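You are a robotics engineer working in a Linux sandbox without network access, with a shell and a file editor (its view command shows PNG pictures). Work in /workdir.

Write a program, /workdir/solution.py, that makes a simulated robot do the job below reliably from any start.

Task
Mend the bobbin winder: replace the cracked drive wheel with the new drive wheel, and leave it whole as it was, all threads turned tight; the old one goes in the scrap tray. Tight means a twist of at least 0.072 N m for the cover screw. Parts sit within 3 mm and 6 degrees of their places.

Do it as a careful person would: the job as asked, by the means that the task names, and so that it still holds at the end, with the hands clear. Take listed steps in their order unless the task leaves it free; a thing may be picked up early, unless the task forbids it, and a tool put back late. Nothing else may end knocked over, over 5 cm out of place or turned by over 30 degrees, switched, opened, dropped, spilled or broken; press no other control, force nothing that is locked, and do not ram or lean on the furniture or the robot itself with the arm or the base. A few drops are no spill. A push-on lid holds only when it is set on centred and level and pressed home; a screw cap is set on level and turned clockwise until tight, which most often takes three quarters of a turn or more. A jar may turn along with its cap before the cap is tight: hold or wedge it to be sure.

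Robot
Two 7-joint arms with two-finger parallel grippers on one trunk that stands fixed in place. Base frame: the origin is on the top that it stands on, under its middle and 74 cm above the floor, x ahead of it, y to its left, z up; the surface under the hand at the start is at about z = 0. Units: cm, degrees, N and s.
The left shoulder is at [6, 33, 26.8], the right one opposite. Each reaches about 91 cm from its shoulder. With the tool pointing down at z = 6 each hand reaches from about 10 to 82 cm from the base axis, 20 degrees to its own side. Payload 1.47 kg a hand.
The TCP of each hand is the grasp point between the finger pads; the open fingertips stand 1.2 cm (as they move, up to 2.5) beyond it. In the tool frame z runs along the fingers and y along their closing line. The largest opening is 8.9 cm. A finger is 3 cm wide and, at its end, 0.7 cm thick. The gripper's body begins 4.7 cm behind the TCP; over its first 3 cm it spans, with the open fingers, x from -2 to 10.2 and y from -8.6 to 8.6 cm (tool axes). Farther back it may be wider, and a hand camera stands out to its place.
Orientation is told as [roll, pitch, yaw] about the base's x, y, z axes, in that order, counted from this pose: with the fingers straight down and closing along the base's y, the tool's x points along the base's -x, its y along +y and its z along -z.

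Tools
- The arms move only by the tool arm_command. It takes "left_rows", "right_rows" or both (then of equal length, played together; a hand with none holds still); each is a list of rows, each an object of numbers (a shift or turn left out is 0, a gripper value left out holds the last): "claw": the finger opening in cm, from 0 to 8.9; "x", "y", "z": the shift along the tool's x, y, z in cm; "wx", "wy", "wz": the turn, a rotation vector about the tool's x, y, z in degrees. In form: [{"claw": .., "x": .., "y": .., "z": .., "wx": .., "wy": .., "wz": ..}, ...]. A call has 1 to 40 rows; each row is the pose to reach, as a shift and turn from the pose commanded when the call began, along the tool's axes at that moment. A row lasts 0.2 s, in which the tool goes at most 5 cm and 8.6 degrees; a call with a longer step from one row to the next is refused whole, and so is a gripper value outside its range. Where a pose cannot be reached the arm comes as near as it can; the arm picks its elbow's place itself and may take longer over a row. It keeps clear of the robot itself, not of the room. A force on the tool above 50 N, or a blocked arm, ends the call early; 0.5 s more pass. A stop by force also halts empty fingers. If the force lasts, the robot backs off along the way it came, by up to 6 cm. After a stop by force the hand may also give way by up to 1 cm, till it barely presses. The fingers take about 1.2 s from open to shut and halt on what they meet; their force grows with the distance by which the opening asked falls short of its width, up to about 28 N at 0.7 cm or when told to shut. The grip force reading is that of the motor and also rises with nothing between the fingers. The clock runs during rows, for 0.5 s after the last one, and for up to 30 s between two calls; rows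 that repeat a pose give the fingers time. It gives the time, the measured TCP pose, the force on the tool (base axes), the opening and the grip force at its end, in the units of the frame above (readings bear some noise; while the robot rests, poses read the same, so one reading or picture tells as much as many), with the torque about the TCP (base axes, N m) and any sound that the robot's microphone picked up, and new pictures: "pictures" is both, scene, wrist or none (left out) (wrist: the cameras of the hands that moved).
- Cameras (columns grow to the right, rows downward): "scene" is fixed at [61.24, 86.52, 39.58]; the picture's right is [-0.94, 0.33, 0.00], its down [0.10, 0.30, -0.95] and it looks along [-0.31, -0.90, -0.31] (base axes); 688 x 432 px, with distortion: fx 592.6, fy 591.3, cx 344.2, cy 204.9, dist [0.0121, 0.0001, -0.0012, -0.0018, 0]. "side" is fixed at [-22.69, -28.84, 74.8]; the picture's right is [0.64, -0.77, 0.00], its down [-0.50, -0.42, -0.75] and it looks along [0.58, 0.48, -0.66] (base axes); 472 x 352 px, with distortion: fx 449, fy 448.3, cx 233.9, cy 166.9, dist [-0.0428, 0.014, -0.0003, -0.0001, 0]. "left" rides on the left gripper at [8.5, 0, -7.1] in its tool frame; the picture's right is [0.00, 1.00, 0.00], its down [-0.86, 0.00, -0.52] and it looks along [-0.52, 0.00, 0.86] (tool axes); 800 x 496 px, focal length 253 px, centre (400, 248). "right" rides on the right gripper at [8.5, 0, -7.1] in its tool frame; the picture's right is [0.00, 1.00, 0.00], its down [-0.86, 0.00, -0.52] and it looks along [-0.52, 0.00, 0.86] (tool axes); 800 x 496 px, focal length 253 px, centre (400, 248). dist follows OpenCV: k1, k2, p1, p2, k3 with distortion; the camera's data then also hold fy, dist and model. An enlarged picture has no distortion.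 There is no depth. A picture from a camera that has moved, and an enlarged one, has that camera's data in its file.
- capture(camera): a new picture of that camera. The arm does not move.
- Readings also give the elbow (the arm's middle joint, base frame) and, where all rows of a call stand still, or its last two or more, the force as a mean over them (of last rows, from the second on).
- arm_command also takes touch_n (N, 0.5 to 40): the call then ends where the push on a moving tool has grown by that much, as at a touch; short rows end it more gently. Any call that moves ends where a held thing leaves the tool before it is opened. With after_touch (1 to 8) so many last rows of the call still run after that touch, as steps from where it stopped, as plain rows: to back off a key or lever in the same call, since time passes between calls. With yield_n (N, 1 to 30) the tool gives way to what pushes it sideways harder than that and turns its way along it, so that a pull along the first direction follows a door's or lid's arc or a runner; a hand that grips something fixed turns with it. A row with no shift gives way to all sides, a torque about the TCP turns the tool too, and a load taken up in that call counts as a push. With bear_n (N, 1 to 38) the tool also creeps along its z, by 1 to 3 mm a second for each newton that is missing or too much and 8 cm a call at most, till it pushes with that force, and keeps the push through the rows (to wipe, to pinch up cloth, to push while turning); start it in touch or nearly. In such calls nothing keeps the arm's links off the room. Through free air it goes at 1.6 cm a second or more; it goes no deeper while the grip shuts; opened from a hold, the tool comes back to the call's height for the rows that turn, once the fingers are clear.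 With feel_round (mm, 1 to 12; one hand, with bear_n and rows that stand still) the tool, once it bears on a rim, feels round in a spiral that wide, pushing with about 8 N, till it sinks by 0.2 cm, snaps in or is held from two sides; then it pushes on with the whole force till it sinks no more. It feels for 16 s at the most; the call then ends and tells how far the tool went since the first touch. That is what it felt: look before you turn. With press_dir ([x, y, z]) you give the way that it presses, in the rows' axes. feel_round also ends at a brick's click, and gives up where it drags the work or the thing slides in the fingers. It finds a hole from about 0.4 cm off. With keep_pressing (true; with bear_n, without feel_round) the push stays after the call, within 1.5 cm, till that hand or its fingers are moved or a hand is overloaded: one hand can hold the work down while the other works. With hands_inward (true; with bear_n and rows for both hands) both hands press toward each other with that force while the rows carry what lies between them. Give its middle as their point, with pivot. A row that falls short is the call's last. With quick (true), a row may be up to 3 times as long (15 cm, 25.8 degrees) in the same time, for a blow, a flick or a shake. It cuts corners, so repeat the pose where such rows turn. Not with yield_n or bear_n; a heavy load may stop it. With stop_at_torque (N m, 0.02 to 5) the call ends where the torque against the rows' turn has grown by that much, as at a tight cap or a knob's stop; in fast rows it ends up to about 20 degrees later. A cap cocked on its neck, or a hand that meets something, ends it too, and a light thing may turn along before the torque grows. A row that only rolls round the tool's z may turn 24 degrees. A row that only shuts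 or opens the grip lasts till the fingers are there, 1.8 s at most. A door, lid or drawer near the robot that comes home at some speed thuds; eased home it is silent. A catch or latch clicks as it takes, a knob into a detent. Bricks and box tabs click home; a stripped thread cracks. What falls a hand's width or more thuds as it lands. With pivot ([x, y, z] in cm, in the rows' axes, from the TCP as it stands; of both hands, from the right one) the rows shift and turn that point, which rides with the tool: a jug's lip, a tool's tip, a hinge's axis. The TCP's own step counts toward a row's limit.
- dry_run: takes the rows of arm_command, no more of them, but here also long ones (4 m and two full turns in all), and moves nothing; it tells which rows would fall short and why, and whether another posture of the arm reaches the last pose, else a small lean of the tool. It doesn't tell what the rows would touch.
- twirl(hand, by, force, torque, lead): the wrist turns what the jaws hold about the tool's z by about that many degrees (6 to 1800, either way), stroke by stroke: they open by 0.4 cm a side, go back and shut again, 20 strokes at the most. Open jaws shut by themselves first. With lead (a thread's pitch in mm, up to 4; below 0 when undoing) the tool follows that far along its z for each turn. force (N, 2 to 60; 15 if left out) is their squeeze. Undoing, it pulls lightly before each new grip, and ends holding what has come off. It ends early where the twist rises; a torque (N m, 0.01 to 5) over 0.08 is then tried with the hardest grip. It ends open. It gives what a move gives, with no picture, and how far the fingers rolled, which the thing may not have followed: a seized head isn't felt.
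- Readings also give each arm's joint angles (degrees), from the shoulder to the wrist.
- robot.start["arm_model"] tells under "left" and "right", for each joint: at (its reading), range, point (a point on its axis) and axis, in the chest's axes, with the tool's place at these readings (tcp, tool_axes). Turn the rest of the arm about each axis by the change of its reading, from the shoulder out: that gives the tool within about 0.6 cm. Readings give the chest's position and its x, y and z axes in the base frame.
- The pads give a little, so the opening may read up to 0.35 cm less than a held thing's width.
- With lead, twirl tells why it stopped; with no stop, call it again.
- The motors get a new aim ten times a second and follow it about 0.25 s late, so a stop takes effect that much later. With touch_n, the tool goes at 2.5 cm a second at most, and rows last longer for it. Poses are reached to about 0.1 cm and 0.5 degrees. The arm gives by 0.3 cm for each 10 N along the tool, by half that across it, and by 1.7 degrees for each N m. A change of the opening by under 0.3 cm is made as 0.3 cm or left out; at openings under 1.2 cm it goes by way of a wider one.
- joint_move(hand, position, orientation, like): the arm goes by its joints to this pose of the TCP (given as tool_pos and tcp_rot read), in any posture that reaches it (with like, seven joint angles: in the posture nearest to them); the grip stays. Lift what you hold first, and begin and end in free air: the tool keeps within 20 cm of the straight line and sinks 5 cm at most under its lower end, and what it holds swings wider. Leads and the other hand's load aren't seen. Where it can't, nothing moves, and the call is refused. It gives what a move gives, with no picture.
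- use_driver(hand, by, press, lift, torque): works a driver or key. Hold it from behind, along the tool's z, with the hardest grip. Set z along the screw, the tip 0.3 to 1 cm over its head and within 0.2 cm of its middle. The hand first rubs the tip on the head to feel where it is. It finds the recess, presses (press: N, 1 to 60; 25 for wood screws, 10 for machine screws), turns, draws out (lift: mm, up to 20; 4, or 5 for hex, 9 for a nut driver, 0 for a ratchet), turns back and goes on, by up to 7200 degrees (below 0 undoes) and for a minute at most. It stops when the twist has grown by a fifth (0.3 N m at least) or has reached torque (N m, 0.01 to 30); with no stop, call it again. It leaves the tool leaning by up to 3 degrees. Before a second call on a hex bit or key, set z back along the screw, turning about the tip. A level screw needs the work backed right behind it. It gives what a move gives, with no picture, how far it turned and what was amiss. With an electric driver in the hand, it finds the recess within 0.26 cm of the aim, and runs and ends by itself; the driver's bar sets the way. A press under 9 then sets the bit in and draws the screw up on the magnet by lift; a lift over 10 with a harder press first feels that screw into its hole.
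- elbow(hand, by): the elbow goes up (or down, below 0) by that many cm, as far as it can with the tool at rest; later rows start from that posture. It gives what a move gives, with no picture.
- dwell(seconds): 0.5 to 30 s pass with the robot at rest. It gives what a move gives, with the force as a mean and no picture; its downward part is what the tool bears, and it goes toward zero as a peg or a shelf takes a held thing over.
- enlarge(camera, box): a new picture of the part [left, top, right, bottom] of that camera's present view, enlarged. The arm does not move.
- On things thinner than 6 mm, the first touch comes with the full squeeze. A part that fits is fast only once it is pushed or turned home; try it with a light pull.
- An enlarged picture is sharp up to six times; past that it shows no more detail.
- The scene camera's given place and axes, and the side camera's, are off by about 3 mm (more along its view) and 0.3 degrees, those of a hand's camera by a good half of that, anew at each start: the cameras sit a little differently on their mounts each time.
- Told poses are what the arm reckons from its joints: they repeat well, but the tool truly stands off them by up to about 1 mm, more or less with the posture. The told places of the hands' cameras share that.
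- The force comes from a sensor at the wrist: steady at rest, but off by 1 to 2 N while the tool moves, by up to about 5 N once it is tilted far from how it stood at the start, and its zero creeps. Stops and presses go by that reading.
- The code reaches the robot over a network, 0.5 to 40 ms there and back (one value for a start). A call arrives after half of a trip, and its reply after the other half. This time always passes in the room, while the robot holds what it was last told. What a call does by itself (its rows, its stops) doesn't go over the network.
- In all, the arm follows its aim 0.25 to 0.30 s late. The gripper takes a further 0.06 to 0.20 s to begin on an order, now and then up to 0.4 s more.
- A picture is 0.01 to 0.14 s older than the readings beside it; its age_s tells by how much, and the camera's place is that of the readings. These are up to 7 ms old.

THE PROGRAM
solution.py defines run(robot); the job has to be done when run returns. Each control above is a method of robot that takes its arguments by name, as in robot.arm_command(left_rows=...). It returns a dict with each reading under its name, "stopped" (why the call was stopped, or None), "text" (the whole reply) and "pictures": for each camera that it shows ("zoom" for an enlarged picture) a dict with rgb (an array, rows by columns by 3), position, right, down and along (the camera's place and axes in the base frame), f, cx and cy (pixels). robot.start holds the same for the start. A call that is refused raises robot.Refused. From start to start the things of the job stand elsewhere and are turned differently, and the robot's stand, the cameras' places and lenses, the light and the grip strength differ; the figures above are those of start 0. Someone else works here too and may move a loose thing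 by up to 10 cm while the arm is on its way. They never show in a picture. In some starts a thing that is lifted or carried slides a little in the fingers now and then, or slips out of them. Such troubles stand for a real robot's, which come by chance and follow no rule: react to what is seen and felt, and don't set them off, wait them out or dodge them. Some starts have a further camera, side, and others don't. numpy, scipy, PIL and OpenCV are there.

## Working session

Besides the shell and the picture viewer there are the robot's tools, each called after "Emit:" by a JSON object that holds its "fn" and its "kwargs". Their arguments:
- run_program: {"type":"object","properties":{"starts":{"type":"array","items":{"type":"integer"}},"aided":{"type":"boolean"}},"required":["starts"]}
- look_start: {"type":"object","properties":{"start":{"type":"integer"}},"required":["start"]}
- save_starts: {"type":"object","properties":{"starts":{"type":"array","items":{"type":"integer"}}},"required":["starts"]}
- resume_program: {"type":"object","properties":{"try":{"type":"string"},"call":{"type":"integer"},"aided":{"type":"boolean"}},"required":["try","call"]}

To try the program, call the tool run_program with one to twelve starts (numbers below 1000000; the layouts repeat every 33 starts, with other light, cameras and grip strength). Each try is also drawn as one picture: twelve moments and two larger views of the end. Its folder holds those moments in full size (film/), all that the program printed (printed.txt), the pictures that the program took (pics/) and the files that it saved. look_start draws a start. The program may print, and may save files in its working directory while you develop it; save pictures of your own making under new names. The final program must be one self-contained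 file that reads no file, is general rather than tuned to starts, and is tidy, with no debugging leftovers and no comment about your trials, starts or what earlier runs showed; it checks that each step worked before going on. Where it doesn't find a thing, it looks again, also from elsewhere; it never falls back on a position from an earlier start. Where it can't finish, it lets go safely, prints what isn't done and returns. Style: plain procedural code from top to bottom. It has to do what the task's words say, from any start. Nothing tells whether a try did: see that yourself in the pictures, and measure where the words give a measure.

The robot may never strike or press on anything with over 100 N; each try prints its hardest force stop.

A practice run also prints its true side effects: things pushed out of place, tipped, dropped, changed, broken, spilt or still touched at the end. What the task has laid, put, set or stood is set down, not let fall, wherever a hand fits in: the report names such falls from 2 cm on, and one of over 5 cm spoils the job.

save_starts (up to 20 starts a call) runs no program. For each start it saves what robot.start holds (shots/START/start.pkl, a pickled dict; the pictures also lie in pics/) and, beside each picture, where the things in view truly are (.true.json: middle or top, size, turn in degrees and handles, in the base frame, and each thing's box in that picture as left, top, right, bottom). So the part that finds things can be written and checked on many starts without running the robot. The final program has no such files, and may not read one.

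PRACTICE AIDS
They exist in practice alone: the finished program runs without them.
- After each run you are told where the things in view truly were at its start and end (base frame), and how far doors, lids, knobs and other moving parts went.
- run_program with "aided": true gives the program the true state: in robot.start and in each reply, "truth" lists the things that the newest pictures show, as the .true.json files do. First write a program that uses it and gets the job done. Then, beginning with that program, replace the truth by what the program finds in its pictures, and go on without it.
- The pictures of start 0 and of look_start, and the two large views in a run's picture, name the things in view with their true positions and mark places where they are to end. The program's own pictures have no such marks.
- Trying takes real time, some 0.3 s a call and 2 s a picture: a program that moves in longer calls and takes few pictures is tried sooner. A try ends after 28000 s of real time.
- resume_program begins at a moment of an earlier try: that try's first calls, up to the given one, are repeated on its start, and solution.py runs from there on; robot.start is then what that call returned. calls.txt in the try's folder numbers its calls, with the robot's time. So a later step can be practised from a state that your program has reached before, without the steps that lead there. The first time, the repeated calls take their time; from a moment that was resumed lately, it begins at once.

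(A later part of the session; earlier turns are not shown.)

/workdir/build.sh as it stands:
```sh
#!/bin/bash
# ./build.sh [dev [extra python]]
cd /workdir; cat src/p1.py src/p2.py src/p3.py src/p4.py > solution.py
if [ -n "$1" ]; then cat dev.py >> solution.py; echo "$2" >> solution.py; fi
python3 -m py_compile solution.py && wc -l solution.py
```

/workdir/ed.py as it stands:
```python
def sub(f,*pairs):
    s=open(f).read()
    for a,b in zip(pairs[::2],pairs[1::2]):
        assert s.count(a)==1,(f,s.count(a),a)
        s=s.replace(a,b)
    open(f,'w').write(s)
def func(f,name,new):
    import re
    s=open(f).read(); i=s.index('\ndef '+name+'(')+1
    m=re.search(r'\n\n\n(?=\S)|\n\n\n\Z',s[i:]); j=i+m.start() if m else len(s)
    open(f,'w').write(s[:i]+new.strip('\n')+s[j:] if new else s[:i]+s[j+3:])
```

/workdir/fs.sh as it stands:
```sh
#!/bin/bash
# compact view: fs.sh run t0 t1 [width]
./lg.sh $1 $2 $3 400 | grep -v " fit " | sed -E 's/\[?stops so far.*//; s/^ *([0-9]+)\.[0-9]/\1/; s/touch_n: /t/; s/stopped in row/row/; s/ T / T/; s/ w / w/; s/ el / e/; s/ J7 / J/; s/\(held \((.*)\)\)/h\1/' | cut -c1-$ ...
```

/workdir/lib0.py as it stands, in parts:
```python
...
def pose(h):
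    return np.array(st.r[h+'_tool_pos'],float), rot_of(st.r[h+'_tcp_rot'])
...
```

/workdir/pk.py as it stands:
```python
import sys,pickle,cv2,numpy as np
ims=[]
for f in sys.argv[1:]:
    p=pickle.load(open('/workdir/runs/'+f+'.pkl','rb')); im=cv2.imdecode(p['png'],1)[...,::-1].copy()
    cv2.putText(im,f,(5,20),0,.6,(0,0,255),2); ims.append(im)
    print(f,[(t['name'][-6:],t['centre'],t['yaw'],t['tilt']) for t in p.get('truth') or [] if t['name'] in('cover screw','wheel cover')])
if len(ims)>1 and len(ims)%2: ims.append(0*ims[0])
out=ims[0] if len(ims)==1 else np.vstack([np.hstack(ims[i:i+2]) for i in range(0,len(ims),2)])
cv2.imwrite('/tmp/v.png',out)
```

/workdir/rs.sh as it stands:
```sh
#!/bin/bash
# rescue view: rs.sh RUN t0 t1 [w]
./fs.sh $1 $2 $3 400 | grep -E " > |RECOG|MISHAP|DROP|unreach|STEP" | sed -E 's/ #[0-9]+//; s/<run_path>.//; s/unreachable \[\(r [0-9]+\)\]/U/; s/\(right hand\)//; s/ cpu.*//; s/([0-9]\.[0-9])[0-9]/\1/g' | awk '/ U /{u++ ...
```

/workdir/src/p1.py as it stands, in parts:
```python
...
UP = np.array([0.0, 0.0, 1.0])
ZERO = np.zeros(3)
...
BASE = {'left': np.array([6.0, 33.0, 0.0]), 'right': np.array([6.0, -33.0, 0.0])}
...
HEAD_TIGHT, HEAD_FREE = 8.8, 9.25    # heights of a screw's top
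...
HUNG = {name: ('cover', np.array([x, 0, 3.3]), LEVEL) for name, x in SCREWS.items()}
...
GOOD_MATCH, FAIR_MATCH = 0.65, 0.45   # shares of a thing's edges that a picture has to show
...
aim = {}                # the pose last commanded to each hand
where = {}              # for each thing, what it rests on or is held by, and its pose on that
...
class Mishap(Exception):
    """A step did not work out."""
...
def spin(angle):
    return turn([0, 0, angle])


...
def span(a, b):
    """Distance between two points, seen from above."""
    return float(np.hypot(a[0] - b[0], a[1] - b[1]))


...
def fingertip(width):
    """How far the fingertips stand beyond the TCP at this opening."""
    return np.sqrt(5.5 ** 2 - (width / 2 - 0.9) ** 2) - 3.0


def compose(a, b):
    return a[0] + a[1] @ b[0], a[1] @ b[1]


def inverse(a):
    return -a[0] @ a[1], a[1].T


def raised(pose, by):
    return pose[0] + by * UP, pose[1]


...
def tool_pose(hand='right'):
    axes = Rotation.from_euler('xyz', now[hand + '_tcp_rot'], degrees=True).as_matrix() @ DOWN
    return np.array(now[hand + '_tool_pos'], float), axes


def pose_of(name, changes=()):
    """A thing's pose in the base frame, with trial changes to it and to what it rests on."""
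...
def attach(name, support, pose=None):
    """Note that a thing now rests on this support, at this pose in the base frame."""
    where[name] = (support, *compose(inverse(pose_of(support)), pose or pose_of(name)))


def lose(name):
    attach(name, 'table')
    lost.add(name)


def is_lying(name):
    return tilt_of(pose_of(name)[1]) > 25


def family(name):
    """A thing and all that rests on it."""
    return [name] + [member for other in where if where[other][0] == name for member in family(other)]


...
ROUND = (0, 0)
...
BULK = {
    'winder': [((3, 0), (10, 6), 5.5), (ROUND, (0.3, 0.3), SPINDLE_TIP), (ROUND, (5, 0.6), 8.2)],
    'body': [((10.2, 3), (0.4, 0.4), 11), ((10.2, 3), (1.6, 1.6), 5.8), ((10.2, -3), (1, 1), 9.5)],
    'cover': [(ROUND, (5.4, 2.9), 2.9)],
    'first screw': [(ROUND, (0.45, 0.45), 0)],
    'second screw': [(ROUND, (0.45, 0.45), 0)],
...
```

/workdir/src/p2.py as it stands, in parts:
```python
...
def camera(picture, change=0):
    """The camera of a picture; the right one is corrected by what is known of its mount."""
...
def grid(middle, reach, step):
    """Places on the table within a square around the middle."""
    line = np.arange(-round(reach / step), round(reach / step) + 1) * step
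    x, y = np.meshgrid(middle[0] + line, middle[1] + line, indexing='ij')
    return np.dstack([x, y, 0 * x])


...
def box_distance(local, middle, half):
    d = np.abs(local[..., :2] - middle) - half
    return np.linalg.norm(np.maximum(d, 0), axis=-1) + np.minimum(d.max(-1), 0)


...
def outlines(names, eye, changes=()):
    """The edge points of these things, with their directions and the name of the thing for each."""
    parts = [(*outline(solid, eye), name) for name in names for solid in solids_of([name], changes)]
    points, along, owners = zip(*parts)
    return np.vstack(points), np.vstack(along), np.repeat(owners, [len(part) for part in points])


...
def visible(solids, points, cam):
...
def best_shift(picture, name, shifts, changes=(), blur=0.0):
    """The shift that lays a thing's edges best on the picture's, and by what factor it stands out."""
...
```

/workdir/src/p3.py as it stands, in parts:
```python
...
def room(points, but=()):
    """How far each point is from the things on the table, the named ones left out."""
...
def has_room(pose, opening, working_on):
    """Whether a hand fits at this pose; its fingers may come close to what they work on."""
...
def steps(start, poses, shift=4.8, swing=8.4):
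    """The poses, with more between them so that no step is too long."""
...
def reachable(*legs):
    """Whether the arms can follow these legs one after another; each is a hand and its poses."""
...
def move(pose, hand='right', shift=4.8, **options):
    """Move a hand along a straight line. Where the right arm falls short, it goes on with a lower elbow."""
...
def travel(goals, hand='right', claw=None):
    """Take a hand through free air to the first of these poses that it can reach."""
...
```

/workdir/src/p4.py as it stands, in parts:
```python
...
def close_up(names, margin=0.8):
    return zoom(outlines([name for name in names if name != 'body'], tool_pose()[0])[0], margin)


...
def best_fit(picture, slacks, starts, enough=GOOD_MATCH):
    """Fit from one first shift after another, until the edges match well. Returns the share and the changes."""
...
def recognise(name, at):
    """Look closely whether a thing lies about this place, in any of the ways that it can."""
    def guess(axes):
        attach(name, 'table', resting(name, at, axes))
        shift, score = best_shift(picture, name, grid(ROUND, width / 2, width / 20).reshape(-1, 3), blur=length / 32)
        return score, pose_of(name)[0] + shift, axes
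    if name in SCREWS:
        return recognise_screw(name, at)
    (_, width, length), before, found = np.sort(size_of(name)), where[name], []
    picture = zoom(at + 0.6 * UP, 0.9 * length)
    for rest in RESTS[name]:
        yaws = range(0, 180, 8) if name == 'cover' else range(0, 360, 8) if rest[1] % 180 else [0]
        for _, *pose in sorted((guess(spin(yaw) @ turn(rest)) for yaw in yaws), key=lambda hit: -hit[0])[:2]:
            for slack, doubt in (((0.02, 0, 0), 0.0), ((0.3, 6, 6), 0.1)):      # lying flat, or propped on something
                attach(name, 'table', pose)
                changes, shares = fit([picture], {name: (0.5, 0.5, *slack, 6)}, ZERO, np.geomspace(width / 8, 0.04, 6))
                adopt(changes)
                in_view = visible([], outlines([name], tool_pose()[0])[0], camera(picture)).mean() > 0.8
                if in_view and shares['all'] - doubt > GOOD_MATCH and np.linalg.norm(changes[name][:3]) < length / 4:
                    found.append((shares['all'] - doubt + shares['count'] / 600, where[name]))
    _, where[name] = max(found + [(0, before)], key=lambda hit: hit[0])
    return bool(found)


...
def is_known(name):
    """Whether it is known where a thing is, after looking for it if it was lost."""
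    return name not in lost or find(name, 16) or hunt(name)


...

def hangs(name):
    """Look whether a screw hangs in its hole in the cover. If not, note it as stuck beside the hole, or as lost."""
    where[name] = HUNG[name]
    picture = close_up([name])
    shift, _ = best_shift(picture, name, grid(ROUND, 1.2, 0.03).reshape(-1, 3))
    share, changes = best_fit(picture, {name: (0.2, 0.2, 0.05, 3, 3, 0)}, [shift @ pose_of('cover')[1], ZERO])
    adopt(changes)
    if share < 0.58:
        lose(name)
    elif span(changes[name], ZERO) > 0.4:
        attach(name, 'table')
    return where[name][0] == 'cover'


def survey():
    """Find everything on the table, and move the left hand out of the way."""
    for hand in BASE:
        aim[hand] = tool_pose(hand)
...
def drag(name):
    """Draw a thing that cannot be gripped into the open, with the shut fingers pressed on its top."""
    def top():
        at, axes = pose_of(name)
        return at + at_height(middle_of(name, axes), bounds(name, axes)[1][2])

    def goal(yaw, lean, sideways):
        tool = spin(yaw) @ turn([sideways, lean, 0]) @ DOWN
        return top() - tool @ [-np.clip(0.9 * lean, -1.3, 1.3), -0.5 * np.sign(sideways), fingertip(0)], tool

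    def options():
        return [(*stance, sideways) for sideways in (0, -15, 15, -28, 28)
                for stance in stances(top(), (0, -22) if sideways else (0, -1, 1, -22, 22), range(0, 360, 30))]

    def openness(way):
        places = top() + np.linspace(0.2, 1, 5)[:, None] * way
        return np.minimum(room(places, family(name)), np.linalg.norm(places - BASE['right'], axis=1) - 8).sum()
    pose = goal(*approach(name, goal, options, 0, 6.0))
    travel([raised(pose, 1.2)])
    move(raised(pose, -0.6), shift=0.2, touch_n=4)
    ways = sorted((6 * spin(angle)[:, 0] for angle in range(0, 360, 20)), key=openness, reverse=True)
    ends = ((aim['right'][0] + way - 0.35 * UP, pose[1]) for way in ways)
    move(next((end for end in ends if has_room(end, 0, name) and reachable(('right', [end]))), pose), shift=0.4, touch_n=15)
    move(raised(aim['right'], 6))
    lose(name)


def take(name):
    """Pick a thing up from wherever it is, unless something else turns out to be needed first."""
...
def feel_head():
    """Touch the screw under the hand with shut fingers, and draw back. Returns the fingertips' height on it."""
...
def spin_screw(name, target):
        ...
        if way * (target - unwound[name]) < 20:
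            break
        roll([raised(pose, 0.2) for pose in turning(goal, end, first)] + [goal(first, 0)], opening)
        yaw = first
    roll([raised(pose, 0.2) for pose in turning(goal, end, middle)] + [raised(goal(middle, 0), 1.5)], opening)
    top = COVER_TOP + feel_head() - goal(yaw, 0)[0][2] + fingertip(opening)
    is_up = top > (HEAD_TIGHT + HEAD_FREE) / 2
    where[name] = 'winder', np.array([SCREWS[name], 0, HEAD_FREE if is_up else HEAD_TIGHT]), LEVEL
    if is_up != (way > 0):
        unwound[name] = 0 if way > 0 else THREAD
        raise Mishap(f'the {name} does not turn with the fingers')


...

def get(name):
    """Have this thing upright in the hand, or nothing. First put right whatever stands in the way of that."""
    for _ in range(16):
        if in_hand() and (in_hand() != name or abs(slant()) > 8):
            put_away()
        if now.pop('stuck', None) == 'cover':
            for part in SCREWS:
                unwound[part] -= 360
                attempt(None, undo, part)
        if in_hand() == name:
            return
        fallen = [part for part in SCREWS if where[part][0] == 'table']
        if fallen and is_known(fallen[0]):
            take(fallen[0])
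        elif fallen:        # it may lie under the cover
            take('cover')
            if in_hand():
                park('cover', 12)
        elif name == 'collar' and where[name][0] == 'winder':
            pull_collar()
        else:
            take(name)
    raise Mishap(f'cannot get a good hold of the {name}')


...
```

```bash
cd /workdir; ./rs.sh 055_start78 300 620 140 | head -60; echo; grep -n DROP runs/055_start82/log.txt; ./rs.sh 055_start82 200 460 140 | head -30
```

```text
306 STEP new wheel seat ()
306 > take new wheel 
330 STEP cover seat ()
330 > take cover 
344 DROP cover 4
346 MISHAP Mishap: the cover slipped out of the fingers
351 > take cover 
351 RECOG 28 cover [58.9 -34.8 0. ] True [58.7 -34.5 1.2] 1 [([58.6 -34.5 1.5] 0)]
 (6 no)357 > hunt s1 
363 RECOG 40 s1 [57. -45.0 0. ] True [57.1 -44.8 0.8 ] 180 [([41.5 -26.7 0.4] 78) ([57.0 -45.0 0.8] 180)]
363 > take s1 
366 RECOG 41 s1 [57.1 -44.8 0. ] True [57.2 -45.1 0.8 ] 180 [([41.5 -26.7 0.4] 78) ([57.0 -45.0 0.8] 180)]
373 > park s1 -180
383 RECOG 43 s1 [39.1 -1.0 0. ] True [39.0 -0.9 0.3] 78 [([41.5 -26.7 0.4] 78) ([39.2 -1.0 0.4] 78)]
383 > take s1 
386 RECOG 44 s1 [39.0 -1.0 0. ] True [39.2 -0.9 0.3] 78 [([41.5 -26.7 0.4] 78) ([39.2 -1.0 0.4] 78)]
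393 > hang s1 -78
413 RECOG 49 s2 [41.1 -26.4 0. ] True [41.7 -26.6 0.8 ] 180 [([41.5 -26.7 0.4] 78) ([57.4 -30.3 2.5] 0)]
413 > take s2 
418 RECOG 50 s2 [41.7 -26.6 0. ] True [41.6 -26.7 0.3] 78 [([41.5 -26.7 0.4] 78) ([57.4 -30.3 2.5] 0)]
425 > park s2 78
427 MISHAP Mishap: the s2 slipped out of the fingers
 (6 no)432 > hunt s2 
 (32 no)469 RECOG 96 s2 [41.1 1.4 0. ] True [41.1 0.9 0.3] 78 [([43.5 -20.8 0.4] 78) ([57.4 -30.3 2.5] 0)]
469 > take s2 
 (2 no)476 > hunt s2 
 (54 no)538 MISHAP Mishap: the s2 is nowhere to be seen
544 > take s2 
 (3 no)549 > hunt s2 
 (38 no)590 RECOG 212 s2 [43.3 -21.3 0. ] True [43.5 -20.7 0.3] 78 [([43.5 -20.8 0.4] 78) ([57.4 -30.3 2.5] 0)]
590 > drag s2 

214: 302.1 #182 DROP cover 5
201 STEP None undo (s2,)
289 STEP cover park ()
289 > take cover 
302 DROP cover 5
303 MISHAP Mishap: the cover slipped out of the fingers
308 > take cover 
308 RECOG 17 cover [31.5 -28.3 0. ] True [31.5 -29.0 2.0] 176 [([31.5 -29.0 2.0] 169)]
308 > drag cover 
 (2 no)315 > hunt cover 
 (3 no)342 RECOG 27 cover [31.3 -28.7 0. ] True [31.3 -29.0 1.6] 176 [([31.5 -29.0 2.0] 169)]
349 RECOG 28 cover [31.3 -29.0 -0.2] True [31.5 -28.9 2. ] 170 [([31.5 -29.0 2.0] 169)]
363 > take cover 
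 (2 no)363 > hunt cover 
 (1 no)382 RECOG 35 cover [30.9 -28.4 0. ] True [31.2 -28.4 1.4] 0 [([31.2 -28.5 1.9] 170)]
382 > drag cover 
389 RECOG 38 cover [30.7 -28.6 0. ] True [31.2 -28.5 1.8] 175 [([31.2 -28.5 1.9] 170)]
406 > take cover 
406 RECOG 41 cover [30.9 -27.2 0. ] True [31.3 -26.8 1.5] 180 [([31.3 -26.8 1.5] 180)]
406 > drag cover 
412 RECOG 42 cover [31.3 -26.8 0.0] True [31.3 -26.8 1.5] 180 [([31.3 -26.8 1.5] 180)]
426 > take cover 
426 RECOG 44 cover [30. -24.9 0. ] True [30.1 -24.9 1.4] 180 []
426 > drag cover 
432 RECOG 45 cover [30.1 -24.9 0.0] True [30.1 -24.9 1.5 ] 180 []
445 > take cover 
445 RECOG 47 cover [34.6 -24.7 0. ] True [34.8 -24.9 1.4] 180 []
445 > drag cover 
452 RECOG 48 cover [34.8 -24.9 0.0] True [34.8 -24.9 1.4] 180 []
```

```bash
cd /workdir; ./rs.sh 055_start79 409 520 140 | head -24; ls runs/055_start79 | head -5; ls runs/055_start79/film | head -20; ls runs/055_start82/*.png runs/055_start78/*.png
```

```text
409 > take cover 
409 RECOG 32 cover [30.8 -7.5 0. ] True [31.0 -7.6 1.7] 2 [([31.1 -7.7 2.0] 5)]
409 > drag cover 
426 > take cover 
426 > hunt cover 
428 RECOG 36 cover [31.2 -8.8 0. ] True [31.4 -8.3 1.4] 0 [([31.5 -8.3 1.9] 5)]
428 > drag cover 
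444 > take cover 
 (1 no)444 > hunt cover 
449 RECOG 41 cover [31.5 -9.5 0. ] True [31.7 -9.4 1.4] 0 [([31.8 -9.4 1.9] 5)]
449 > drag cover 
465 > take cover 
 (1 no)465 > hunt cover 
 (1 no)476 RECOG 48 cover [33.2 -17.4 0. ] True [34.6 -14.9 5.3] 92 [([32.5 -12.2 1.5] 0)]
486 RECOG 49 cover [34.6 -14.9 -0.1] True [32.5 -12.1 1.4] 0 [([32.5 -12.2 1.5] 0)]
486 > drag cover 
501 > take cover 
501 > hunt cover 
504 RECOG 53 cover [32.9 -15.9 0. ] True [33.1 -15.9 1.4] 0 [([33.2 -16.0 1.5] 0)]
504 > drag cover 
520 > take cover 
520 RECOG 56 cover [32.4 -10.7 0. ] True [32.6 -11.0 1.4] 0 [([32.6 -11.1 1.5] 0)]
520 > drag cover 
001_wide.pkl
002_wide.pkl
003_wide.pkl
004_wide.pkl
005_winder.fit0
00_0s.png
01_63s.png
02_113s.png
03_158s.png
04_225s.png
05_354s.png
06_475s.png
07_724s.png
08_851s.png
09_997s.png
10_1176s.png
11_1343s.png
runs/055_start78/film.png
runs/055_start82/film.png
```

```bash
cd /workdir; ls runs/055_start79/*wide.pkl | head -12 | tr '\n' ' '; ls runs/055_start82/04*wide.pkl | tr '\n' ' '; ls runs/055_start80/0[23]*wide.pkl | tr '\n' ' '; ls runs/055_start78/0[56]*wide.pkl | tr '\n' ' '
```

```text
runs/055_start79/001_wide.pkl runs/055_start79/002_wide.pkl runs/055_start79/003_wide.pkl runs/055_start79/004_wide.pkl runs/055_start79/006_wide.pkl runs/055_start79/020_wide.pkl runs/055_start79/031_wide.pkl runs/055_start79/034_wide.pkl runs/055_start79/035_wide.pkl runs/055_start79/038_wide.pkl runs/055_start79/040_wide.pkl runs/055_start79/043_wide.pkl runs/055_start82/040_wide.pkl runs/055_start82/043_wide.pkl runs/055_start82/046_wide.pkl runs/055_start82/049_wide.pkl runs/055_start80/024_wide.pkl runs/055_start80/025_wide.pkl runs/055_start80/026_wide.pkl runs/055_start80/027_wide.pkl runs/055_start80/028_wide.pkl runs/055_start80/029_wide.pkl runs/055_start80/030_wide.pkl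 runs/055_start80/031_wide.pkl runs/055_start80/032_wide.pkl runs/055_start80/033_wide.pkl runs/055_start80/034_wide.pkl runs/055_start80/035_wide.pkl runs/055_start80/036_wide.pkl runs/055_start80/037_wide.pkl runs/055_start80/038_wide.pkl runs/055_start80/039_wide.pkl runs/055_start78/050_wide.pkl runs/055_start78/051_wide.pkl runs/055_start78/052_wide.pkl runs/055_start78/053_wide.pkl runs/055_start78/054_wide.pkl runs/055_start78/055_wide.pkl runs/055_start78/056_wide.pkl runs/055_start78/057_wide.pkl runs/055_start78/058_wide.pkl runs/055_start78/059_wide.pkl runs/055_start78/060_wide.pkl runs/055_start78/061_wide.pkl runs/055_start78/062_wide.pkl runs/055_start78/063_wide.pkl runs/055_start78/064_wide.pkl runs/055_start78/065_wide.pkl runs/055_start78/066_wide.pkl runs/055_start78/067_wide.pkl runs/055_start78/068_wide.pkl runs/055_start78/069_wide.pkl 
```

```bash
cd /workdir; python3 pk.py 055_start79/052_wide 055_start82/046_wide 055_start80/036_wide 055_start78/058_wide >/dev/null; python3 -c "
import cv2; im=cv2.imread('/tmp/v.png'); cv2.imwrite('/tmp/v.png', cv2.resize(im,None,fx=.8,fy=.8,interpolation=cv2.INTER_AREA))"
```

```text
(no output)
```

View /tmp/v.png

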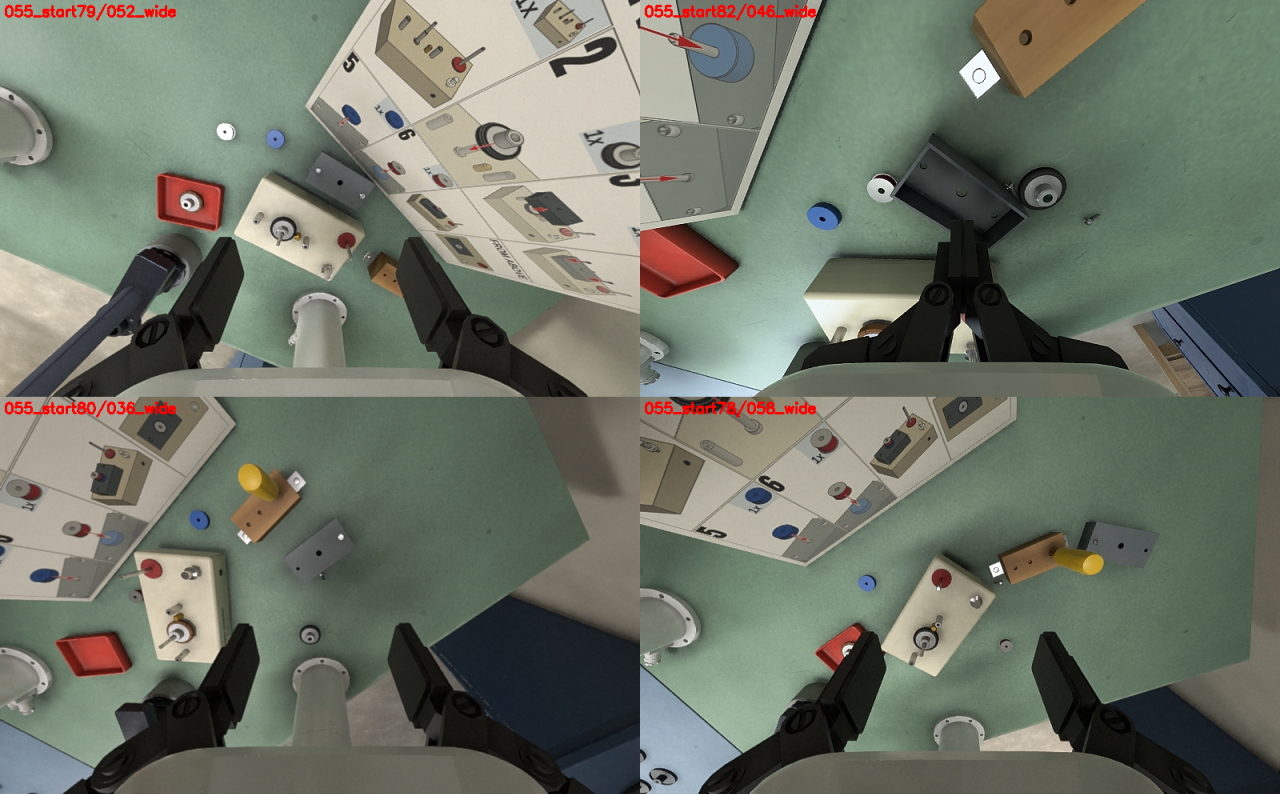

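```bash
cd /workdir; cat ed.py; cp -r src src_057; python3 - <<'E'
from ed import *
f='src/p4.py'
sub(f,"""                in_view = visible([], outlines([name], tool_pose()[0])[0], camera(picture)).mean() > 0.8
                if in_view and shares['all'] - doubt > GOOD_MATCH and np.linalg.norm(changes[name][:3]) < length / 4:
""","""                points = outlines([name], tool_pose()[0])[0]
                if (shares['all'] - doubt > GOOD_MATCH and np.linalg.norm(changes[name][:3]) < length / 4
                        and visible([], points, camera(picture)).mean() > 0.8 and points[:, 2].min() > at[2] - 0.25):
""")
func(f,'hangs','''def hangs(name):
    """Whether a screw hangs in its hole in the cover: by sight, or in doubt by touch.

    If not, it is noted as lost, or as stuck beside the hole.
    """
    where[name] = HUNG[name]
    top, picture = pose_of(name)[0], close_up([name])
    shift, _ = best_shift(picture, name, grid(ROUND, 1.2, 0.03).reshape(-1, 3))
    share, changes = best_fit(picture, {name: (0.2, 0.2, 0.05, 3, 3, 0)}, [shift @ pose_of('cover')[1], ZERO])
    if share > GOOD_MATCH and span(changes[name], ZERO) > 0.4:
        attach(name, 'table', pose_of(name, changes))
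    elif share <= GOOD_MATCH:
        travel([(top + (fingertip(0) + 1.2) * UP, aim['right'][1])], claw=0)
        if abs(feel_head() - top[2]) > 0.22:
            lose(name)
    return where[name][0] == 'cover'
''')
sub(f,"""    def openness(way):
        places = top() + np.linspace(0.2, 1, 5)[:, None] * way
        return np.minimum(room(places, family(name)), np.linalg.norm(places - BASE['right'], axis=1) - 8).sum()
""","""    def worth(way):
        points = outlines([name], tool_pose()[0])[0][::4]
        gaps = room(points + np.linspace(0.1, 1, 10)[:, None, None] * way, family(name)).min(1)
        return min(gaps[-1], span(top() + way, BASE['right']) - 18, 6) + 10 * min(*gaps, 0.3) - span(way, ZERO) / 10
""","""    ways = sorted((6 * spin(angle)[:, 0] for angle in range(0, 360, 20)), key=openness, reverse=True)
    ends = ((aim['right'][0] + way - 0.35 * UP, pose[1]) for way in ways)
    move(next((end for end in ends if has_room(end, 0, name) and reachable(('right', [end]))), pose), shift=0.4, touch_n=15)
""","""    ways = [length * spin(angle)[:, 0] for length in (5, 10, 15) for angle in range(0, 360, 10)]
    for way in sorted(ways, key=worth, reverse=True):
        line = steps(aim['right'], [(aim['right'][0] + way - 0.35 * UP, pose[1])], 2.5)
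        if all(has_room(raised(pose, 0.4), 0, name) for pose in line) and reachable(('right', line)):
            move(raised(aim['right'], -0.15))
            move(line[-1], shift=0.4, touch_n=15)
            break
""")
sub(f,"""        if fallen and is_known(fallen[0]):
            take(fallen[0])
        elif fallen:        # it may lie under the cover
""","""        if fallen and is_known(fallen[0]) and not is_beside_cover(fallen[0]):
            take(fallen[0])
        elif fallen:        # the cover may hide it, or stand in the way
""")
sub(f,"""def get(name):""","""def is_beside_cover(name):
    at = compose(inverse(pose_of('cover')), pose_of(name))[0]
    return is_lying(name) and box_distance(at, *BULK['cover'][0][:2]) < 3


def get(name):""")
sub(f,"""    if is_up != (way > 0):
""","""    if top < HEAD_TIGHT - 0.25:
        raise Mishap(f'the {name} is not in its hole')
    if is_up != (way > 0):
""")
E
./build.sh dev; grep -h HEAD runs/04[78]*/log.txt | awk '{print $NF}' | sort -n | uniq -c | tr '\n' ' '
```

```text
def sub(f,*pairs):
    s=open(f).read()
    for a,b in zip(pairs[::2],pairs[1::2]):
        assert s.count(a)==1,(f,s.count(a),a)
        s=s.replace(a,b)
    open(f,'w').write(s)
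def func(f,name,new):
    import re
    s=open(f).read(); i=s.index('\ndef '+name+'(')+1
    m=re.search(r'\n\n\n(?=\S)|\n\n\n\Z',s[i:]); j=i+m.start() if m else len(s)
    open(f,'w').write(s[:i]+new.strip('\n')+s[j:] if new else s[:i]+s[j+3:])
1916 solution.py
      2 8.77       2 8.78       4 8.8       8 8.81       3 8.82       3 8.83       1 8.84       3 8.85       1 9.23       2 9.24       1 9.25       1 9.26       3 9.27       5 9.28       6 9.29       4 9.3       2 9.31       4 9.32       1 9.33 
```

Emit:
{"fn": "run_program", "kwargs": {"starts": [88,89,90,91,92,93,94,95,96,97,98,99], "aided": true}}

```text
start 88: the program ran to its end; ended at 694 s after 515 calls; force stops 0; side effects: none; picture: runs/058_start88/film.png
truly, at the start (base frame, cm): bobbin winder middle [20.1, -17.4, 5.5], turned -63.0 degrees; new drive wheel middle [5.8, -45.8, 1.1], turned 128.0 degrees; wheel cover middle [18.7, -14.7, 6.9], turned -63.0 degrees; bobbin middle [18.7, -14.7, 10.0], turned -63.0 degrees; cover screw middle [16.7, -10.8, 8.0], turned -63.0 degrees; cover screw middle [20.7, -18.7, 8.0], turned -63.0 degrees; bobbin collar middle [18.7, -14.7, 9.0], turned -63.0 degrees; scrap top [18.8, 3.2, 0.4], turned -63.0 degrees; cross screwdriver middle [27.5, -44.7, 7.8], turned -84.0 degrees; leaflet middle [47.0, -10.6, 13.3], turned -103.0 degrees; scrap tray middle [18.8, 3.2, 1.1], turned -63.0 degrees
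truly, at the end (base frame, cm): bobbin winder middle [20.1, -17.4, 5.5], turned -63.0 degrees; new drive wheel middle [18.7, -14.8, 6.9], turned -62.0 degrees; wheel cover middle [18.6, -14.7, 6.9], turned -64.0 degrees; bobbin middle [18.7, -14.7, 10.0], turned -67.0 degrees; cover screw middle [16.7, -10.8, 8.0], turned -6.0 degrees; cover screw middle [20.7, -18.7, 8.0], turned 24.0 degrees; bobbin collar middle [18.7, -14.7, 9.0], turned 26.0 degrees; cracked drive wheel middle [18.8, 2.9, 1.5], turned -75.0 degrees; scrap top [18.8, 3.2, 0.4], turned -63.0 degrees; scrap tray middle [18.8, 3.2, 1.1], turned -63.0 degrees; leaflet middle [47.0, -10.6, 13.3], turned -103.0 degrees; cross screwdriver middle [27.5, -44.9, 7.8], turned -82.0 degrees
The bobbin winder is mended.
t 693.8 cpu 37

start 89: the program ran to its end; ended at 681 s after 494 calls; force stops 0; side effects: none; picture: runs/058_start89/film.png
truly, at the start (base frame, cm): bobbin winder middle [32.5, -20.4, 5.5], turned -15.0 degrees; new drive wheel middle [30.4, -39.7, 1.1], turned 95.0 degrees; wheel cover middle [29.6, -19.6, 6.9], turned -15.0 degrees; bobbin middle [29.6, -19.6, 10.0], turned -15.0 degrees; cover screw middle [25.3, -18.5, 8.0], turned -15.0 degrees; cover screw middle [33.8, -20.7, 8.0], turned -15.0 degrees; bobbin collar middle [29.6, -19.6, 9.0], turned -15.0 degrees; scrap top [15.1, -3.6, 0.4], turned -82.0 degrees; cross screwdriver middle [51.9, -35.7, 7.8], turned -46.0 degrees; leaflet middle [50.1, 0.1, 13.3], turned -50.0 degrees; scrap tray middle [15.1, -3.6, 1.1], turned -82.0 degrees
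truly, at the end (base frame, cm): bobbin winder middle [32.4, -20.4, 5.5], turned -15.0 degrees; new drive wheel middle [29.5, -19.7, 6.9], turned 125.0 degrees; wheel cover middle [29.4, -19.6, 6.9], turned -15.0 degrees; bobbin middle [29.5, -19.7, 10.0], turned -10.0 degrees; cover screw middle [25.2, -18.6, 8.0], turned 39.0 degrees; cover screw middle [33.7, -20.8, 8.0], turned 47.0 degrees; bobbin collar middle [29.5, -19.7, 9.0], turned 25.0 degrees; cracked drive wheel middle [15.2, -3.7, 1.5], turned 37.0 degrees; scrap top [15.1, -3.6, 0.4], turned -82.0 degrees; cross screwdriver middle [51.9, -35.6, 7.8], turned -45.0 degrees; leaflet middle [50.1, 0.1, 13.3], turned -50.0 degrees; scrap tray middle [15.1, -3.6, 1.1], turned -82.0 degrees
The bobbin winder is mended.
t 681.3 cpu 62

start 90: the program ran to its end; ended at 705 s after 510 calls; force stops 0; side effects: none; picture: runs/058_start90/film.png
truly, at the start (base frame, cm): bobbin winder middle [13.3, -5.5, 5.5], turned -84.0 degrees; new drive wheel middle [26.8, -42.0, 1.1], turned 6.0 degrees; wheel cover middle [13.0, -2.5, 6.9], turned -84.0 degrees; bobbin middle [13.0, -2.5, 10.0], turned -84.0 degrees; cover screw middle [12.5, 1.9, 8.0], turned -84.0 degrees; cover screw middle [13.4, -6.9, 8.0], turned -84.0 degrees; bobbin collar middle [13.0, -2.5, 9.0], turned -84.0 degrees; scrap top [36.6, -8.8, 0.4], turned -161.0 degrees; cross screwdriver middle [37.9, -42.7, 7.8], turned -84.0 degrees; scrap tray middle [36.6, -8.8, 1.1], turned -161.0 degrees; leaflet middle [61.0, -12.9, 13.3], turned -94.0 degrees
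truly, at the end (base frame, cm): bobbin winder middle [13.2, -5.5, 5.5], turned -84.0 degrees; new drive wheel middle [12.9, -2.6, 6.9], turned 121.0 degrees; wheel cover middle [12.9, -2.5, 6.9], turned -84.0 degrees; bobbin middle [12.9, -2.6, 10.0], turned -89.0 degrees; cover screw middle [12.4, 1.9, 8.0], turned 0.0 degrees; cover screw middle [13.4, -6.9, 8.0], turned -9.0 degrees; bobbin collar middle [12.9, -2.5, 9.0], turned 113.0 degrees; cracked drive wheel middle [36.6, -8.9, 1.5], turned -116.0 degrees; scrap top [36.6, -8.8, 0.4], turned -161.0 degrees; scrap tray middle [36.6, -8.8, 1.1], turned -161.0 degrees
Trying again: the fingers did not close on the new wheel.
  t 344.4 step 8
The bobbin winder is mended.
t 705.3 cpu 66

start 91: the program ran to its end; ended at 722 s after 541 calls; force stops 0; side effects: none; picture: runs/058_start91/film.png
truly, at the start (base frame, cm): bobbin winder middle [26.2, -22.7, 5.5], turned -91.0 degrees; new drive wheel middle [40.9, -39.8, 1.1], turned -127.0 degrees; wheel cover middle [26.3, -19.7, 6.9], turned -91.0 degrees; bobbin middle [26.3, -19.7, 10.0], turned -91.0 degrees; cover screw middle [26.4, -15.3, 8.0], turned -91.0 degrees; cover screw middle [26.2, -24.1, 8.0], turned -91.0 degrees; bobbin collar middle [26.3, -19.7, 9.0], turned -91.0 degrees; scrap top [15.2, -1.9, 0.4], turned -12.0 degrees; cross screwdriver middle [51.1, -30.9, 7.8], turned -42.0 degrees; leaflet middle [50.7, -9.6, 13.3], turned -50.0 degrees; scrap tray middle [15.2, -1.9, 1.1], turned -12.0 degrees
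truly, at the end (base frame, cm): bobbin winder middle [26.2, -22.7, 5.5], turned -91.0 degrees; new drive wheel middle [26.3, -19.8, 6.9], turned -63.0 degrees; wheel cover middle [26.4, -19.6, 6.9], turned -91.0 degrees; bobbin middle [26.3, -19.7, 10.0], turned -81.0 degrees; cover screw middle [26.4, -15.3, 8.0], turned -33.0 degrees; cover screw middle [26.2, -24.1, 8.0], turned -33.0 degrees; bobbin collar middle [26.3, -19.7, 9.0], turned -43.0 degrees; cracked drive wheel middle [15.5, -1.9, 1.5], turned -76.0 degrees; scrap top [15.2, -1.9, 0.4], turned -12.0 degrees; leaflet middle [50.7, -9.6, 13.3], turned -50.0 degrees; cross screwdriver middle [51.0, -31.3, 7.8], turned -38.0 degrees; scrap tray middle [15.2, -1.9, 1.1], turned -12.0 degrees
Trying again: the fingers did not close on the collar.
  t 639.3 step 15
The bobbin winder is mended.
t 722.3 cpu 73

start 92: the program ran to its end; ended at 710 s after 511 calls; force stops 0; side effects: none; picture: runs/058_start92/film.png
truly, at the start (base frame, cm): bobbin winder middle [31.2, -15.1, 5.5], turned -64.0 degrees; new drive wheel middle [14.4, -12.4, 1.1], turned 126.0 degrees; wheel cover middle [29.8, -12.5, 6.9], turned -64.0 degrees; bobbin middle [29.8, -12.5, 10.0], turned -64.0 degrees; cover screw middle [27.9, -8.5, 8.0], turned -64.0 degrees; cover screw middle [31.8, -16.4, 8.0], turned -64.0 degrees; bobbin collar middle [29.8, -12.5, 9.0], turned -64.0 degrees; scrap top [17.3, 8.5, 0.4], turned -52.0 degrees; cross screwdriver middle [30.3, -42.5, 7.8], turned -84.0 degrees; leaflet middle [53.1, -9.2, 13.3], turned -83.0 degrees; scrap tray middle [17.3, 8.5, 1.1], turned -52.0 degrees
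truly, at the end (base frame, cm): bobbin winder middle [31.2, -15.2, 5.5], turned -64.0 degrees; new drive wheel middle [29.9, -12.5, 6.9], turned 158.0 degrees; wheel cover middle [29.9, -12.4, 6.9], turned -64.0 degrees; bobbin middle [29.9, -12.5, 10.0], turned -69.0 degrees; cover screw middle [27.9, -8.5, 8.0], turned 1.0 degrees; cover screw middle [31.8, -16.4, 8.0], turned 11.0 degrees; bobbin collar middle [29.8, -12.5, 9.0], turned 0.0 degrees; cracked drive wheel middle [17.3, 8.5, 1.5], turned -75.0 degrees; scrap top [17.3, 8.6, 0.4], turned -52.0 degrees; leaflet middle [53.1, -9.2, 13.3], turned -83.0 degrees; cross screwdriver middle [30.3, -42.7, 7.8], turned -85.0 degrees; scrap tray middle [17.3, 8.6, 1.1], turned -52.0 degrees
The bobbin winder is mended.
t 710.4 cpu 51

start 93: the program ran to its end; ended at 688 s after 497 calls; force stops 0; side effects: none; picture: runs/058_start93/film.png
truly, at the start (base frame, cm): bobbin winder middle [33.6, -5.0, 5.5], turned -44.0 degrees; new drive wheel middle [13.3, -15.9, 1.1], turned -30.0 degrees; wheel cover middle [31.4, -2.9, 6.9], turned -44.0 degrees; bobbin middle [31.4, -2.9, 10.0], turned -44.0 degrees; cover screw middle [28.3, 0.2, 8.0], turned -44.0 degrees; cover screw middle [34.6, -5.9, 8.0], turned -44.0 degrees; bobbin collar middle [31.4, -2.8, 9.0], turned -44.0 degrees; scrap top [13.7, 10.1, 0.4], turned -16.0 degrees; cross screwdriver middle [51.6, -27.5, 7.8], turned -45.0 degrees; leaflet middle [56.3, 4.5, 13.3], turned -41.0 degrees; scrap tray middle [13.7, 10.1, 1.1], turned -16.0 degrees
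truly, at the end (base frame, cm): bobbin winder middle [33.6, -5.0, 5.5], turned -44.0 degrees; new drive wheel middle [31.4, -2.9, 6.9], turned -40.0 degrees; wheel cover middle [31.4, -2.8, 6.9], turned -44.0 degrees; bobbin middle [31.4, -2.9, 10.0], turned -28.0 degrees; cover screw middle [28.3, 0.2, 8.0], turned 1.0 degrees; cover screw middle [34.6, -6.0, 8.0], turned 29.0 degrees; bobbin collar middle [31.4, -2.9, 9.0], turned 18.0 degrees; cracked drive wheel middle [14.0, 9.9, 1.5], turned -76.0 degrees; scrap top [13.7, 10.1, 0.4], turned -16.0 degrees; leaflet middle [56.3, 4.5, 13.3], turned -41.0 degrees; scrap tray middle [13.7, 10.1, 1.1], turned -16.0 degrees; cross screwdriver middle [51.4, -27.5, 7.8], turned -44.0 degrees
The bobbin winder is mended.
t 687.7 cpu 61

start 94: the program ran to its end; ended at 671 s after 494 calls; force stops 0; side effects: none; picture: runs/058_start94/film.png
truly, at the start (base frame, cm): bobbin winder middle [23.9, -16.6, 5.5], turned -64.0 degrees; new drive wheel middle [32.0, -34.6, 1.1], turned -85.0 degrees; wheel cover middle [22.6, -13.9, 6.9], turned -64.0 degrees; bobbin middle [22.6, -13.9, 10.0], turned -64.0 degrees; cover screw middle [20.6, -10.0, 8.0], turned -64.0 degrees; cover screw middle [24.5, -17.9, 8.0], turned -64.0 degrees; bobbin collar middle [22.6, -13.9, 9.0], turned -64.0 degrees; scrap top [18.5, 6.8, 0.4], turned -56.0 degrees; leaflet middle [50.7, -8.9, 13.3], turned -95.0 degrees; cross screwdriver middle [26.0, -45.1, 7.8], turned -88.0 degrees; scrap tray middle [18.5, 6.8, 1.1], turned -56.0 degrees
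truly, at the end (base frame, cm): bobbin winder middle [23.9, -16.6, 5.5], turned -64.0 degrees; new drive wheel middle [22.5, -14.0, 6.9], turned 6.0 degrees; wheel cover middle [22.5, -14.0, 6.9], turned -64.0 degrees; bobbin middle [22.5, -13.9, 10.0], turned -69.0 degrees; cover screw middle [20.6, -10.0, 8.0], turned -4.0 degrees; cover screw middle [24.5, -17.9, 8.0], turned -4.0 degrees; bobbin collar middle [22.5, -13.9, 9.0], turned 75.0 degrees; cracked drive wheel middle [18.8, 6.7, 1.5], turned -76.0 degrees; scrap top [18.5, 6.8, 0.4], turned -56.0 degrees; scrap tray middle [18.5, 6.8, 1.1], turned -56.0 degrees; leaflet middle [50.7, -8.9, 13.3], turned -95.0 degrees; cross screwdriver middle [25.8, -45.2, 7.8], turned -88.0 degrees
The bobbin winder is mended.
t 670.8 cpu 65

start 95: the program ran to its end; ended at 717 s after 582 calls; force stops 0; side effects: none; picture: runs/058_start95/film.png
truly, at the start (base frame, cm): bobbin winder middle [22.9, -14.9, 5.5], turned -17.0 degrees; new drive wheel middle [16.7, -31.3, 1.1], turned -167.0 degrees; wheel cover middle [20.1, -14.0, 6.9], turned -17.0 degrees; bobbin middle [20.1, -14.0, 10.0], turned -17.0 degrees; cover screw middle [15.9, -12.7, 8.0], turned -17.0 degrees; cover screw middle [24.3, -15.3, 8.0], turned -17.0 degrees; bobbin collar middle [20.1, -14.0, 9.0], turned -17.0 degrees; scrap top [12.3, 9.3, 0.4], turned -66.0 degrees; leaflet middle [50.7, -2.8, 13.3], turned -60.0 degrees; cross screwdriver middle [49.9, -27.4, 7.8], turned -46.0 degrees
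truly, at the end (base frame, cm): bobbin winder middle [22.9, -14.9, 5.5], turned -17.0 degrees; new drive wheel middle [20.1, -14.0, 6.9], turned -123.0 degrees; wheel cover middle [20.1, -13.9, 6.9], turned -18.0 degrees; bobbin middle [20.1, -14.0, 10.0], turned -2.0 degrees; cover screw middle [15.9, -12.7, 8.0], turned 27.0 degrees; cover screw middle [24.3, -15.3, 8.0], turned 10.0 degrees; bobbin collar middle [20.1, -14.0, 9.0], turned -35.0 degrees; cracked drive wheel middle [12.2, 9.3, 1.5], turned 57.0 degrees; scrap top [12.3, 9.3, 0.4], turned -66.0 degrees; scrap tray middle [12.3, 9.3, 1.1], turned -66.0 degrees; cross screwdriver middle [49.9, -27.4, 7.8], turned -29.0 degrees; leaflet middle [50.7, -2.8, 13.3], turned -60.0 degrees
Trying again: the collar slipped out of the fingers.
  t 72.3 step 3
The bobbin winder is mended.
t 716.6 cpu 43

start 96: the program ran to its end; ended at 715 s after 537 calls; force stops 0; side effects: none; picture: runs/058_start96/film.png
truly, at the start (base frame, cm): bobbin winder middle [18.7, -0.3, 5.5], turned -48.0 degrees; new drive wheel middle [2.3, -14.5, 1.1], turned -156.0 degrees; wheel cover middle [16.7, 1.9, 6.9], turned -48.0 degrees; bobbin middle [16.7, 1.9, 10.0], turned -48.0 degrees; cover screw middle [13.7, 5.2, 8.0], turned -48.0 degrees; cover screw middle [19.6, -1.4, 8.0], turned -48.0 degrees; bobbin collar middle [16.7, 1.9, 9.0], turned -48.0 degrees; scrap top [26.2, 25.3, 0.4], turned -79.0 degrees; leaflet middle [49.9, 12.7, 13.3], turned -100.0 degrees; cross screwdriver middle [31.4, -19.7, 7.8], turned -85.0 degrees; scrap tray middle [26.2, 25.3, 1.1], turned -79.0 degrees
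truly, at the end (base frame, cm): bobbin winder middle [18.7, -0.3, 5.5], turned -48.0 degrees; new drive wheel middle [16.7, 1.8, 6.9], turned -131.0 degrees; wheel cover middle [16.6, 2.0, 6.9], turned -49.0 degrees; bobbin middle [16.7, 1.9, 10.0], turned -36.0 degrees; cover screw middle [13.7, 5.1, 8.0], turned 43.0 degrees; cover screw middle [19.6, -1.4, 8.0], turned 22.0 degrees; bobbin collar middle [16.7, 1.9, 9.0], turned 65.0 degrees; cracked drive wheel middle [26.2, 25.0, 1.5], turned -77.0 degrees; scrap top [26.2, 25.3, 0.4], turned -79.0 degrees; cross screwdriver middle [31.5, -19.9, 7.8], turned -82.0 degrees; scrap tray middle [26.2, 25.3, 1.1], turned -79.0 degrees; leaflet middle [49.9, 12.7, 13.3], turned -100.0 degrees
The bobbin winder is mended.
t 714.6 cpu 38

start 97: the program ran to its end; ended at 673 s after 492 calls; force stops 0; side effects: none; picture: runs/058_start97/film.png
truly, at the start (base frame, cm): bobbin winder middle [23.6, -19.5, 5.5], turned -99.0 degrees; new drive wheel middle [28.3, -38.7, 1.1], turned 54.0 degrees; wheel cover middle [24.1, -16.5, 6.9], turned -99.0 degrees; bobbin middle [24.1, -16.5, 10.0], turned -99.0 degrees; cover screw middle [24.7, -12.2, 8.0], turned -99.0 degrees; cover screw middle [23.4, -20.9, 8.0], turned -99.0 degrees; bobbin collar middle [24.1, -16.5, 9.0], turned -99.0 degrees; scrap top [14.7, 6.2, 0.4], turned -65.0 degrees; leaflet middle [49.4, -5.0, 13.3], turned -60.0 degrees; cross screwdriver middle [48.3, -32.7, 7.8], turned -51.0 degrees; scrap tray middle [14.7, 6.2, 1.1], turned -65.0 degrees
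truly, at the end (base frame, cm): bobbin winder middle [23.6, -19.5, 5.5], turned -99.0 degrees; new drive wheel middle [24.1, -16.6, 6.9], turned 130.0 degrees; wheel cover middle [24.1, -16.5, 6.9], turned -100.0 degrees; bobbin middle [24.1, -16.5, 10.0], turned -101.0 degrees; cover screw middle [24.7, -12.2, 8.0], turned -35.0 degrees; cover screw middle [23.4, -20.9, 8.0], turned -75.0 degrees; bobbin collar middle [24.1, -16.5, 9.0], turned 4.0 degrees; cracked drive wheel middle [14.7, 6.3, 1.5], turned -75.0 degrees; scrap top [14.7, 6.2, 0.4], turned -65.0 degrees; leaflet middle [49.4, -5.0, 13.3], turned -60.0 degrees; cross screwdriver middle [48.2, -32.7, 7.8], turned -48.0 degrees; scrap tray middle [14.7, 6.2, 1.1], turned -65.0 degrees
The bobbin winder is mended.
t 672.8 cpu 32

start 98: the program ran to its end; ended at 1114 s after 1496 calls; force stops 0; side effects: none; picture: runs/058_start98/film.png
truly, at the start (base frame, cm): bobbin winder middle [23.7, -20.1, 5.5], turned -96.0 degrees; new drive wheel middle [44.8, -17.6, 1.1], turned -48.0 degrees; wheel cover middle [24.0, -17.1, 6.9], turned -96.0 degrees; bobbin middle [24.0, -17.1, 10.0], turned -96.0 degrees; cover screw middle [24.4, -12.8, 8.0], turned -96.0 degrees; cover screw middle [23.5, -21.5, 8.0], turned -96.0 degrees; bobbin collar middle [24.0, -17.1, 9.0], turned -96.0 degrees; scrap top [23.4, 9.6, 0.4], turned -59.0 degrees; leaflet middle [59.4, -7.5, 13.3], turned -55.0 degrees; cross screwdriver middle [52.3, -31.7, 7.8], turned -48.0 degrees; scrap tray middle [23.4, 9.6, 1.1], turned -59.0 degrees
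truly, at the end (base frame, cm): bobbin winder middle [22.3, -20.6, 5.5], turned -93.0 degrees; new drive wheel middle [22.4, -17.6, 6.9], turned 41.0 degrees; wheel cover middle [31.0, -42.9, 1.5], turned -76.0 degrees; bobbin middle [32.0, -2.2, 0.6], turned -96.0 degrees; cover screw middle [29.9, -38.7, 2.5], turned -52.0 degrees; cover screw middle [31.9, -46.7, 2.4], turned -10.0 degrees; bobbin collar middle [36.8, -21.0, 0.5], turned 39.0 degrees; cracked drive wheel middle [23.3, 9.7, 1.5], turned -76.0 degrees; scrap top [23.4, 9.7, 0.4], turned -60.0 degrees; cross screwdriver middle [52.3, -31.7, 7.8], turned -48.0 degrees; leaflet middle [59.4, -7.5, 13.3], turned -55.0 degrees
Trying again: the hand cannot get at the new wheel.
  t 292.6 step 8
Trying again: the screws do not enter their posts.
  t 432.8 step 9
Trying again: the screws do not enter their posts.
  t 618.7 step 9
Trying again: the screws do not enter their posts.
  t 744.1 step 9
Trying again: the screws do not enter their posts.
  t 973.1 step 9
Trying again: the screws do not enter their posts.
  t 1042.9 step 9
Also, the first screw slipped out of the fingers.
Stopped: the hand cannot get at the cover. Not done: put the cover on; run the first screw in; run the second screw in; tighten the first screw; tighten the second screw; put the screwdriver back; put the collar on; press the collar home; put the bobbin on.
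t 1114.1 cpu 253

start 99: the program ran to its end; ended at 713 s after 527 calls; force stops 0; side effects: none; picture: runs/058_start99/film.png
truly, at the start (base frame, cm): bobbin winder middle [18.6, 1.2, 5.5], turned -88.0 degrees; new drive wheel middle [41.3, 9.1, 1.1], turned -4.0 degrees; wheel cover middle [18.5, 4.2, 6.9], turned -88.0 degrees; bobbin middle [18.5, 4.2, 10.0], turned -88.0 degrees; cover screw middle [18.4, 8.6, 8.0], turned -88.0 degrees; cover screw middle [18.6, -0.2, 8.0], turned -88.0 degrees; bobbin collar middle [18.5, 4.2, 9.0], turned -88.0 degrees; scrap top [35.8, 27.7, 0.4], turned -109.0 degrees; leaflet middle [56.7, 11.9, 13.3], turned -93.0 degrees; cross screwdriver middle [34.1, -24.1, 7.8], turned -90.0 degrees; scrap tray middle [35.8, 27.7, 1.1], turned -109.0 degrees
truly, at the end (base frame, cm): bobbin winder middle [18.5, 1.1, 5.5], turned -89.0 degrees; new drive wheel middle [18.5, 4.1, 6.9], turned 2.0 degrees; wheel cover middle [18.6, 4.2, 6.9], turned -89.0 degrees; bobbin middle [18.5, 4.1, 10.0], turned -96.0 degrees; cover screw middle [18.4, 8.5, 8.0], turned -37.0 degrees; cover screw middle [18.6, -0.3, 8.0], turned 3.0 degrees; bobbin collar middle [18.5, 4.1, 9.0], turned 107.0 degrees; cracked drive wheel middle [35.8, 27.7, 1.5], turned -96.0 degrees; scrap top [35.8, 27.7, 0.4], turned -109.0 degrees; cross screwdriver middle [34.0, -24.1, 7.8], turned -90.0 degrees; scrap tray middle [35.8, 27.7, 1.1], turned -109.0 degrees; leaflet middle [56.7, 11.9, 13.3], turned -93.0 degrees
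The bobbin winder is mended.
t 712.9 cpu 68
```

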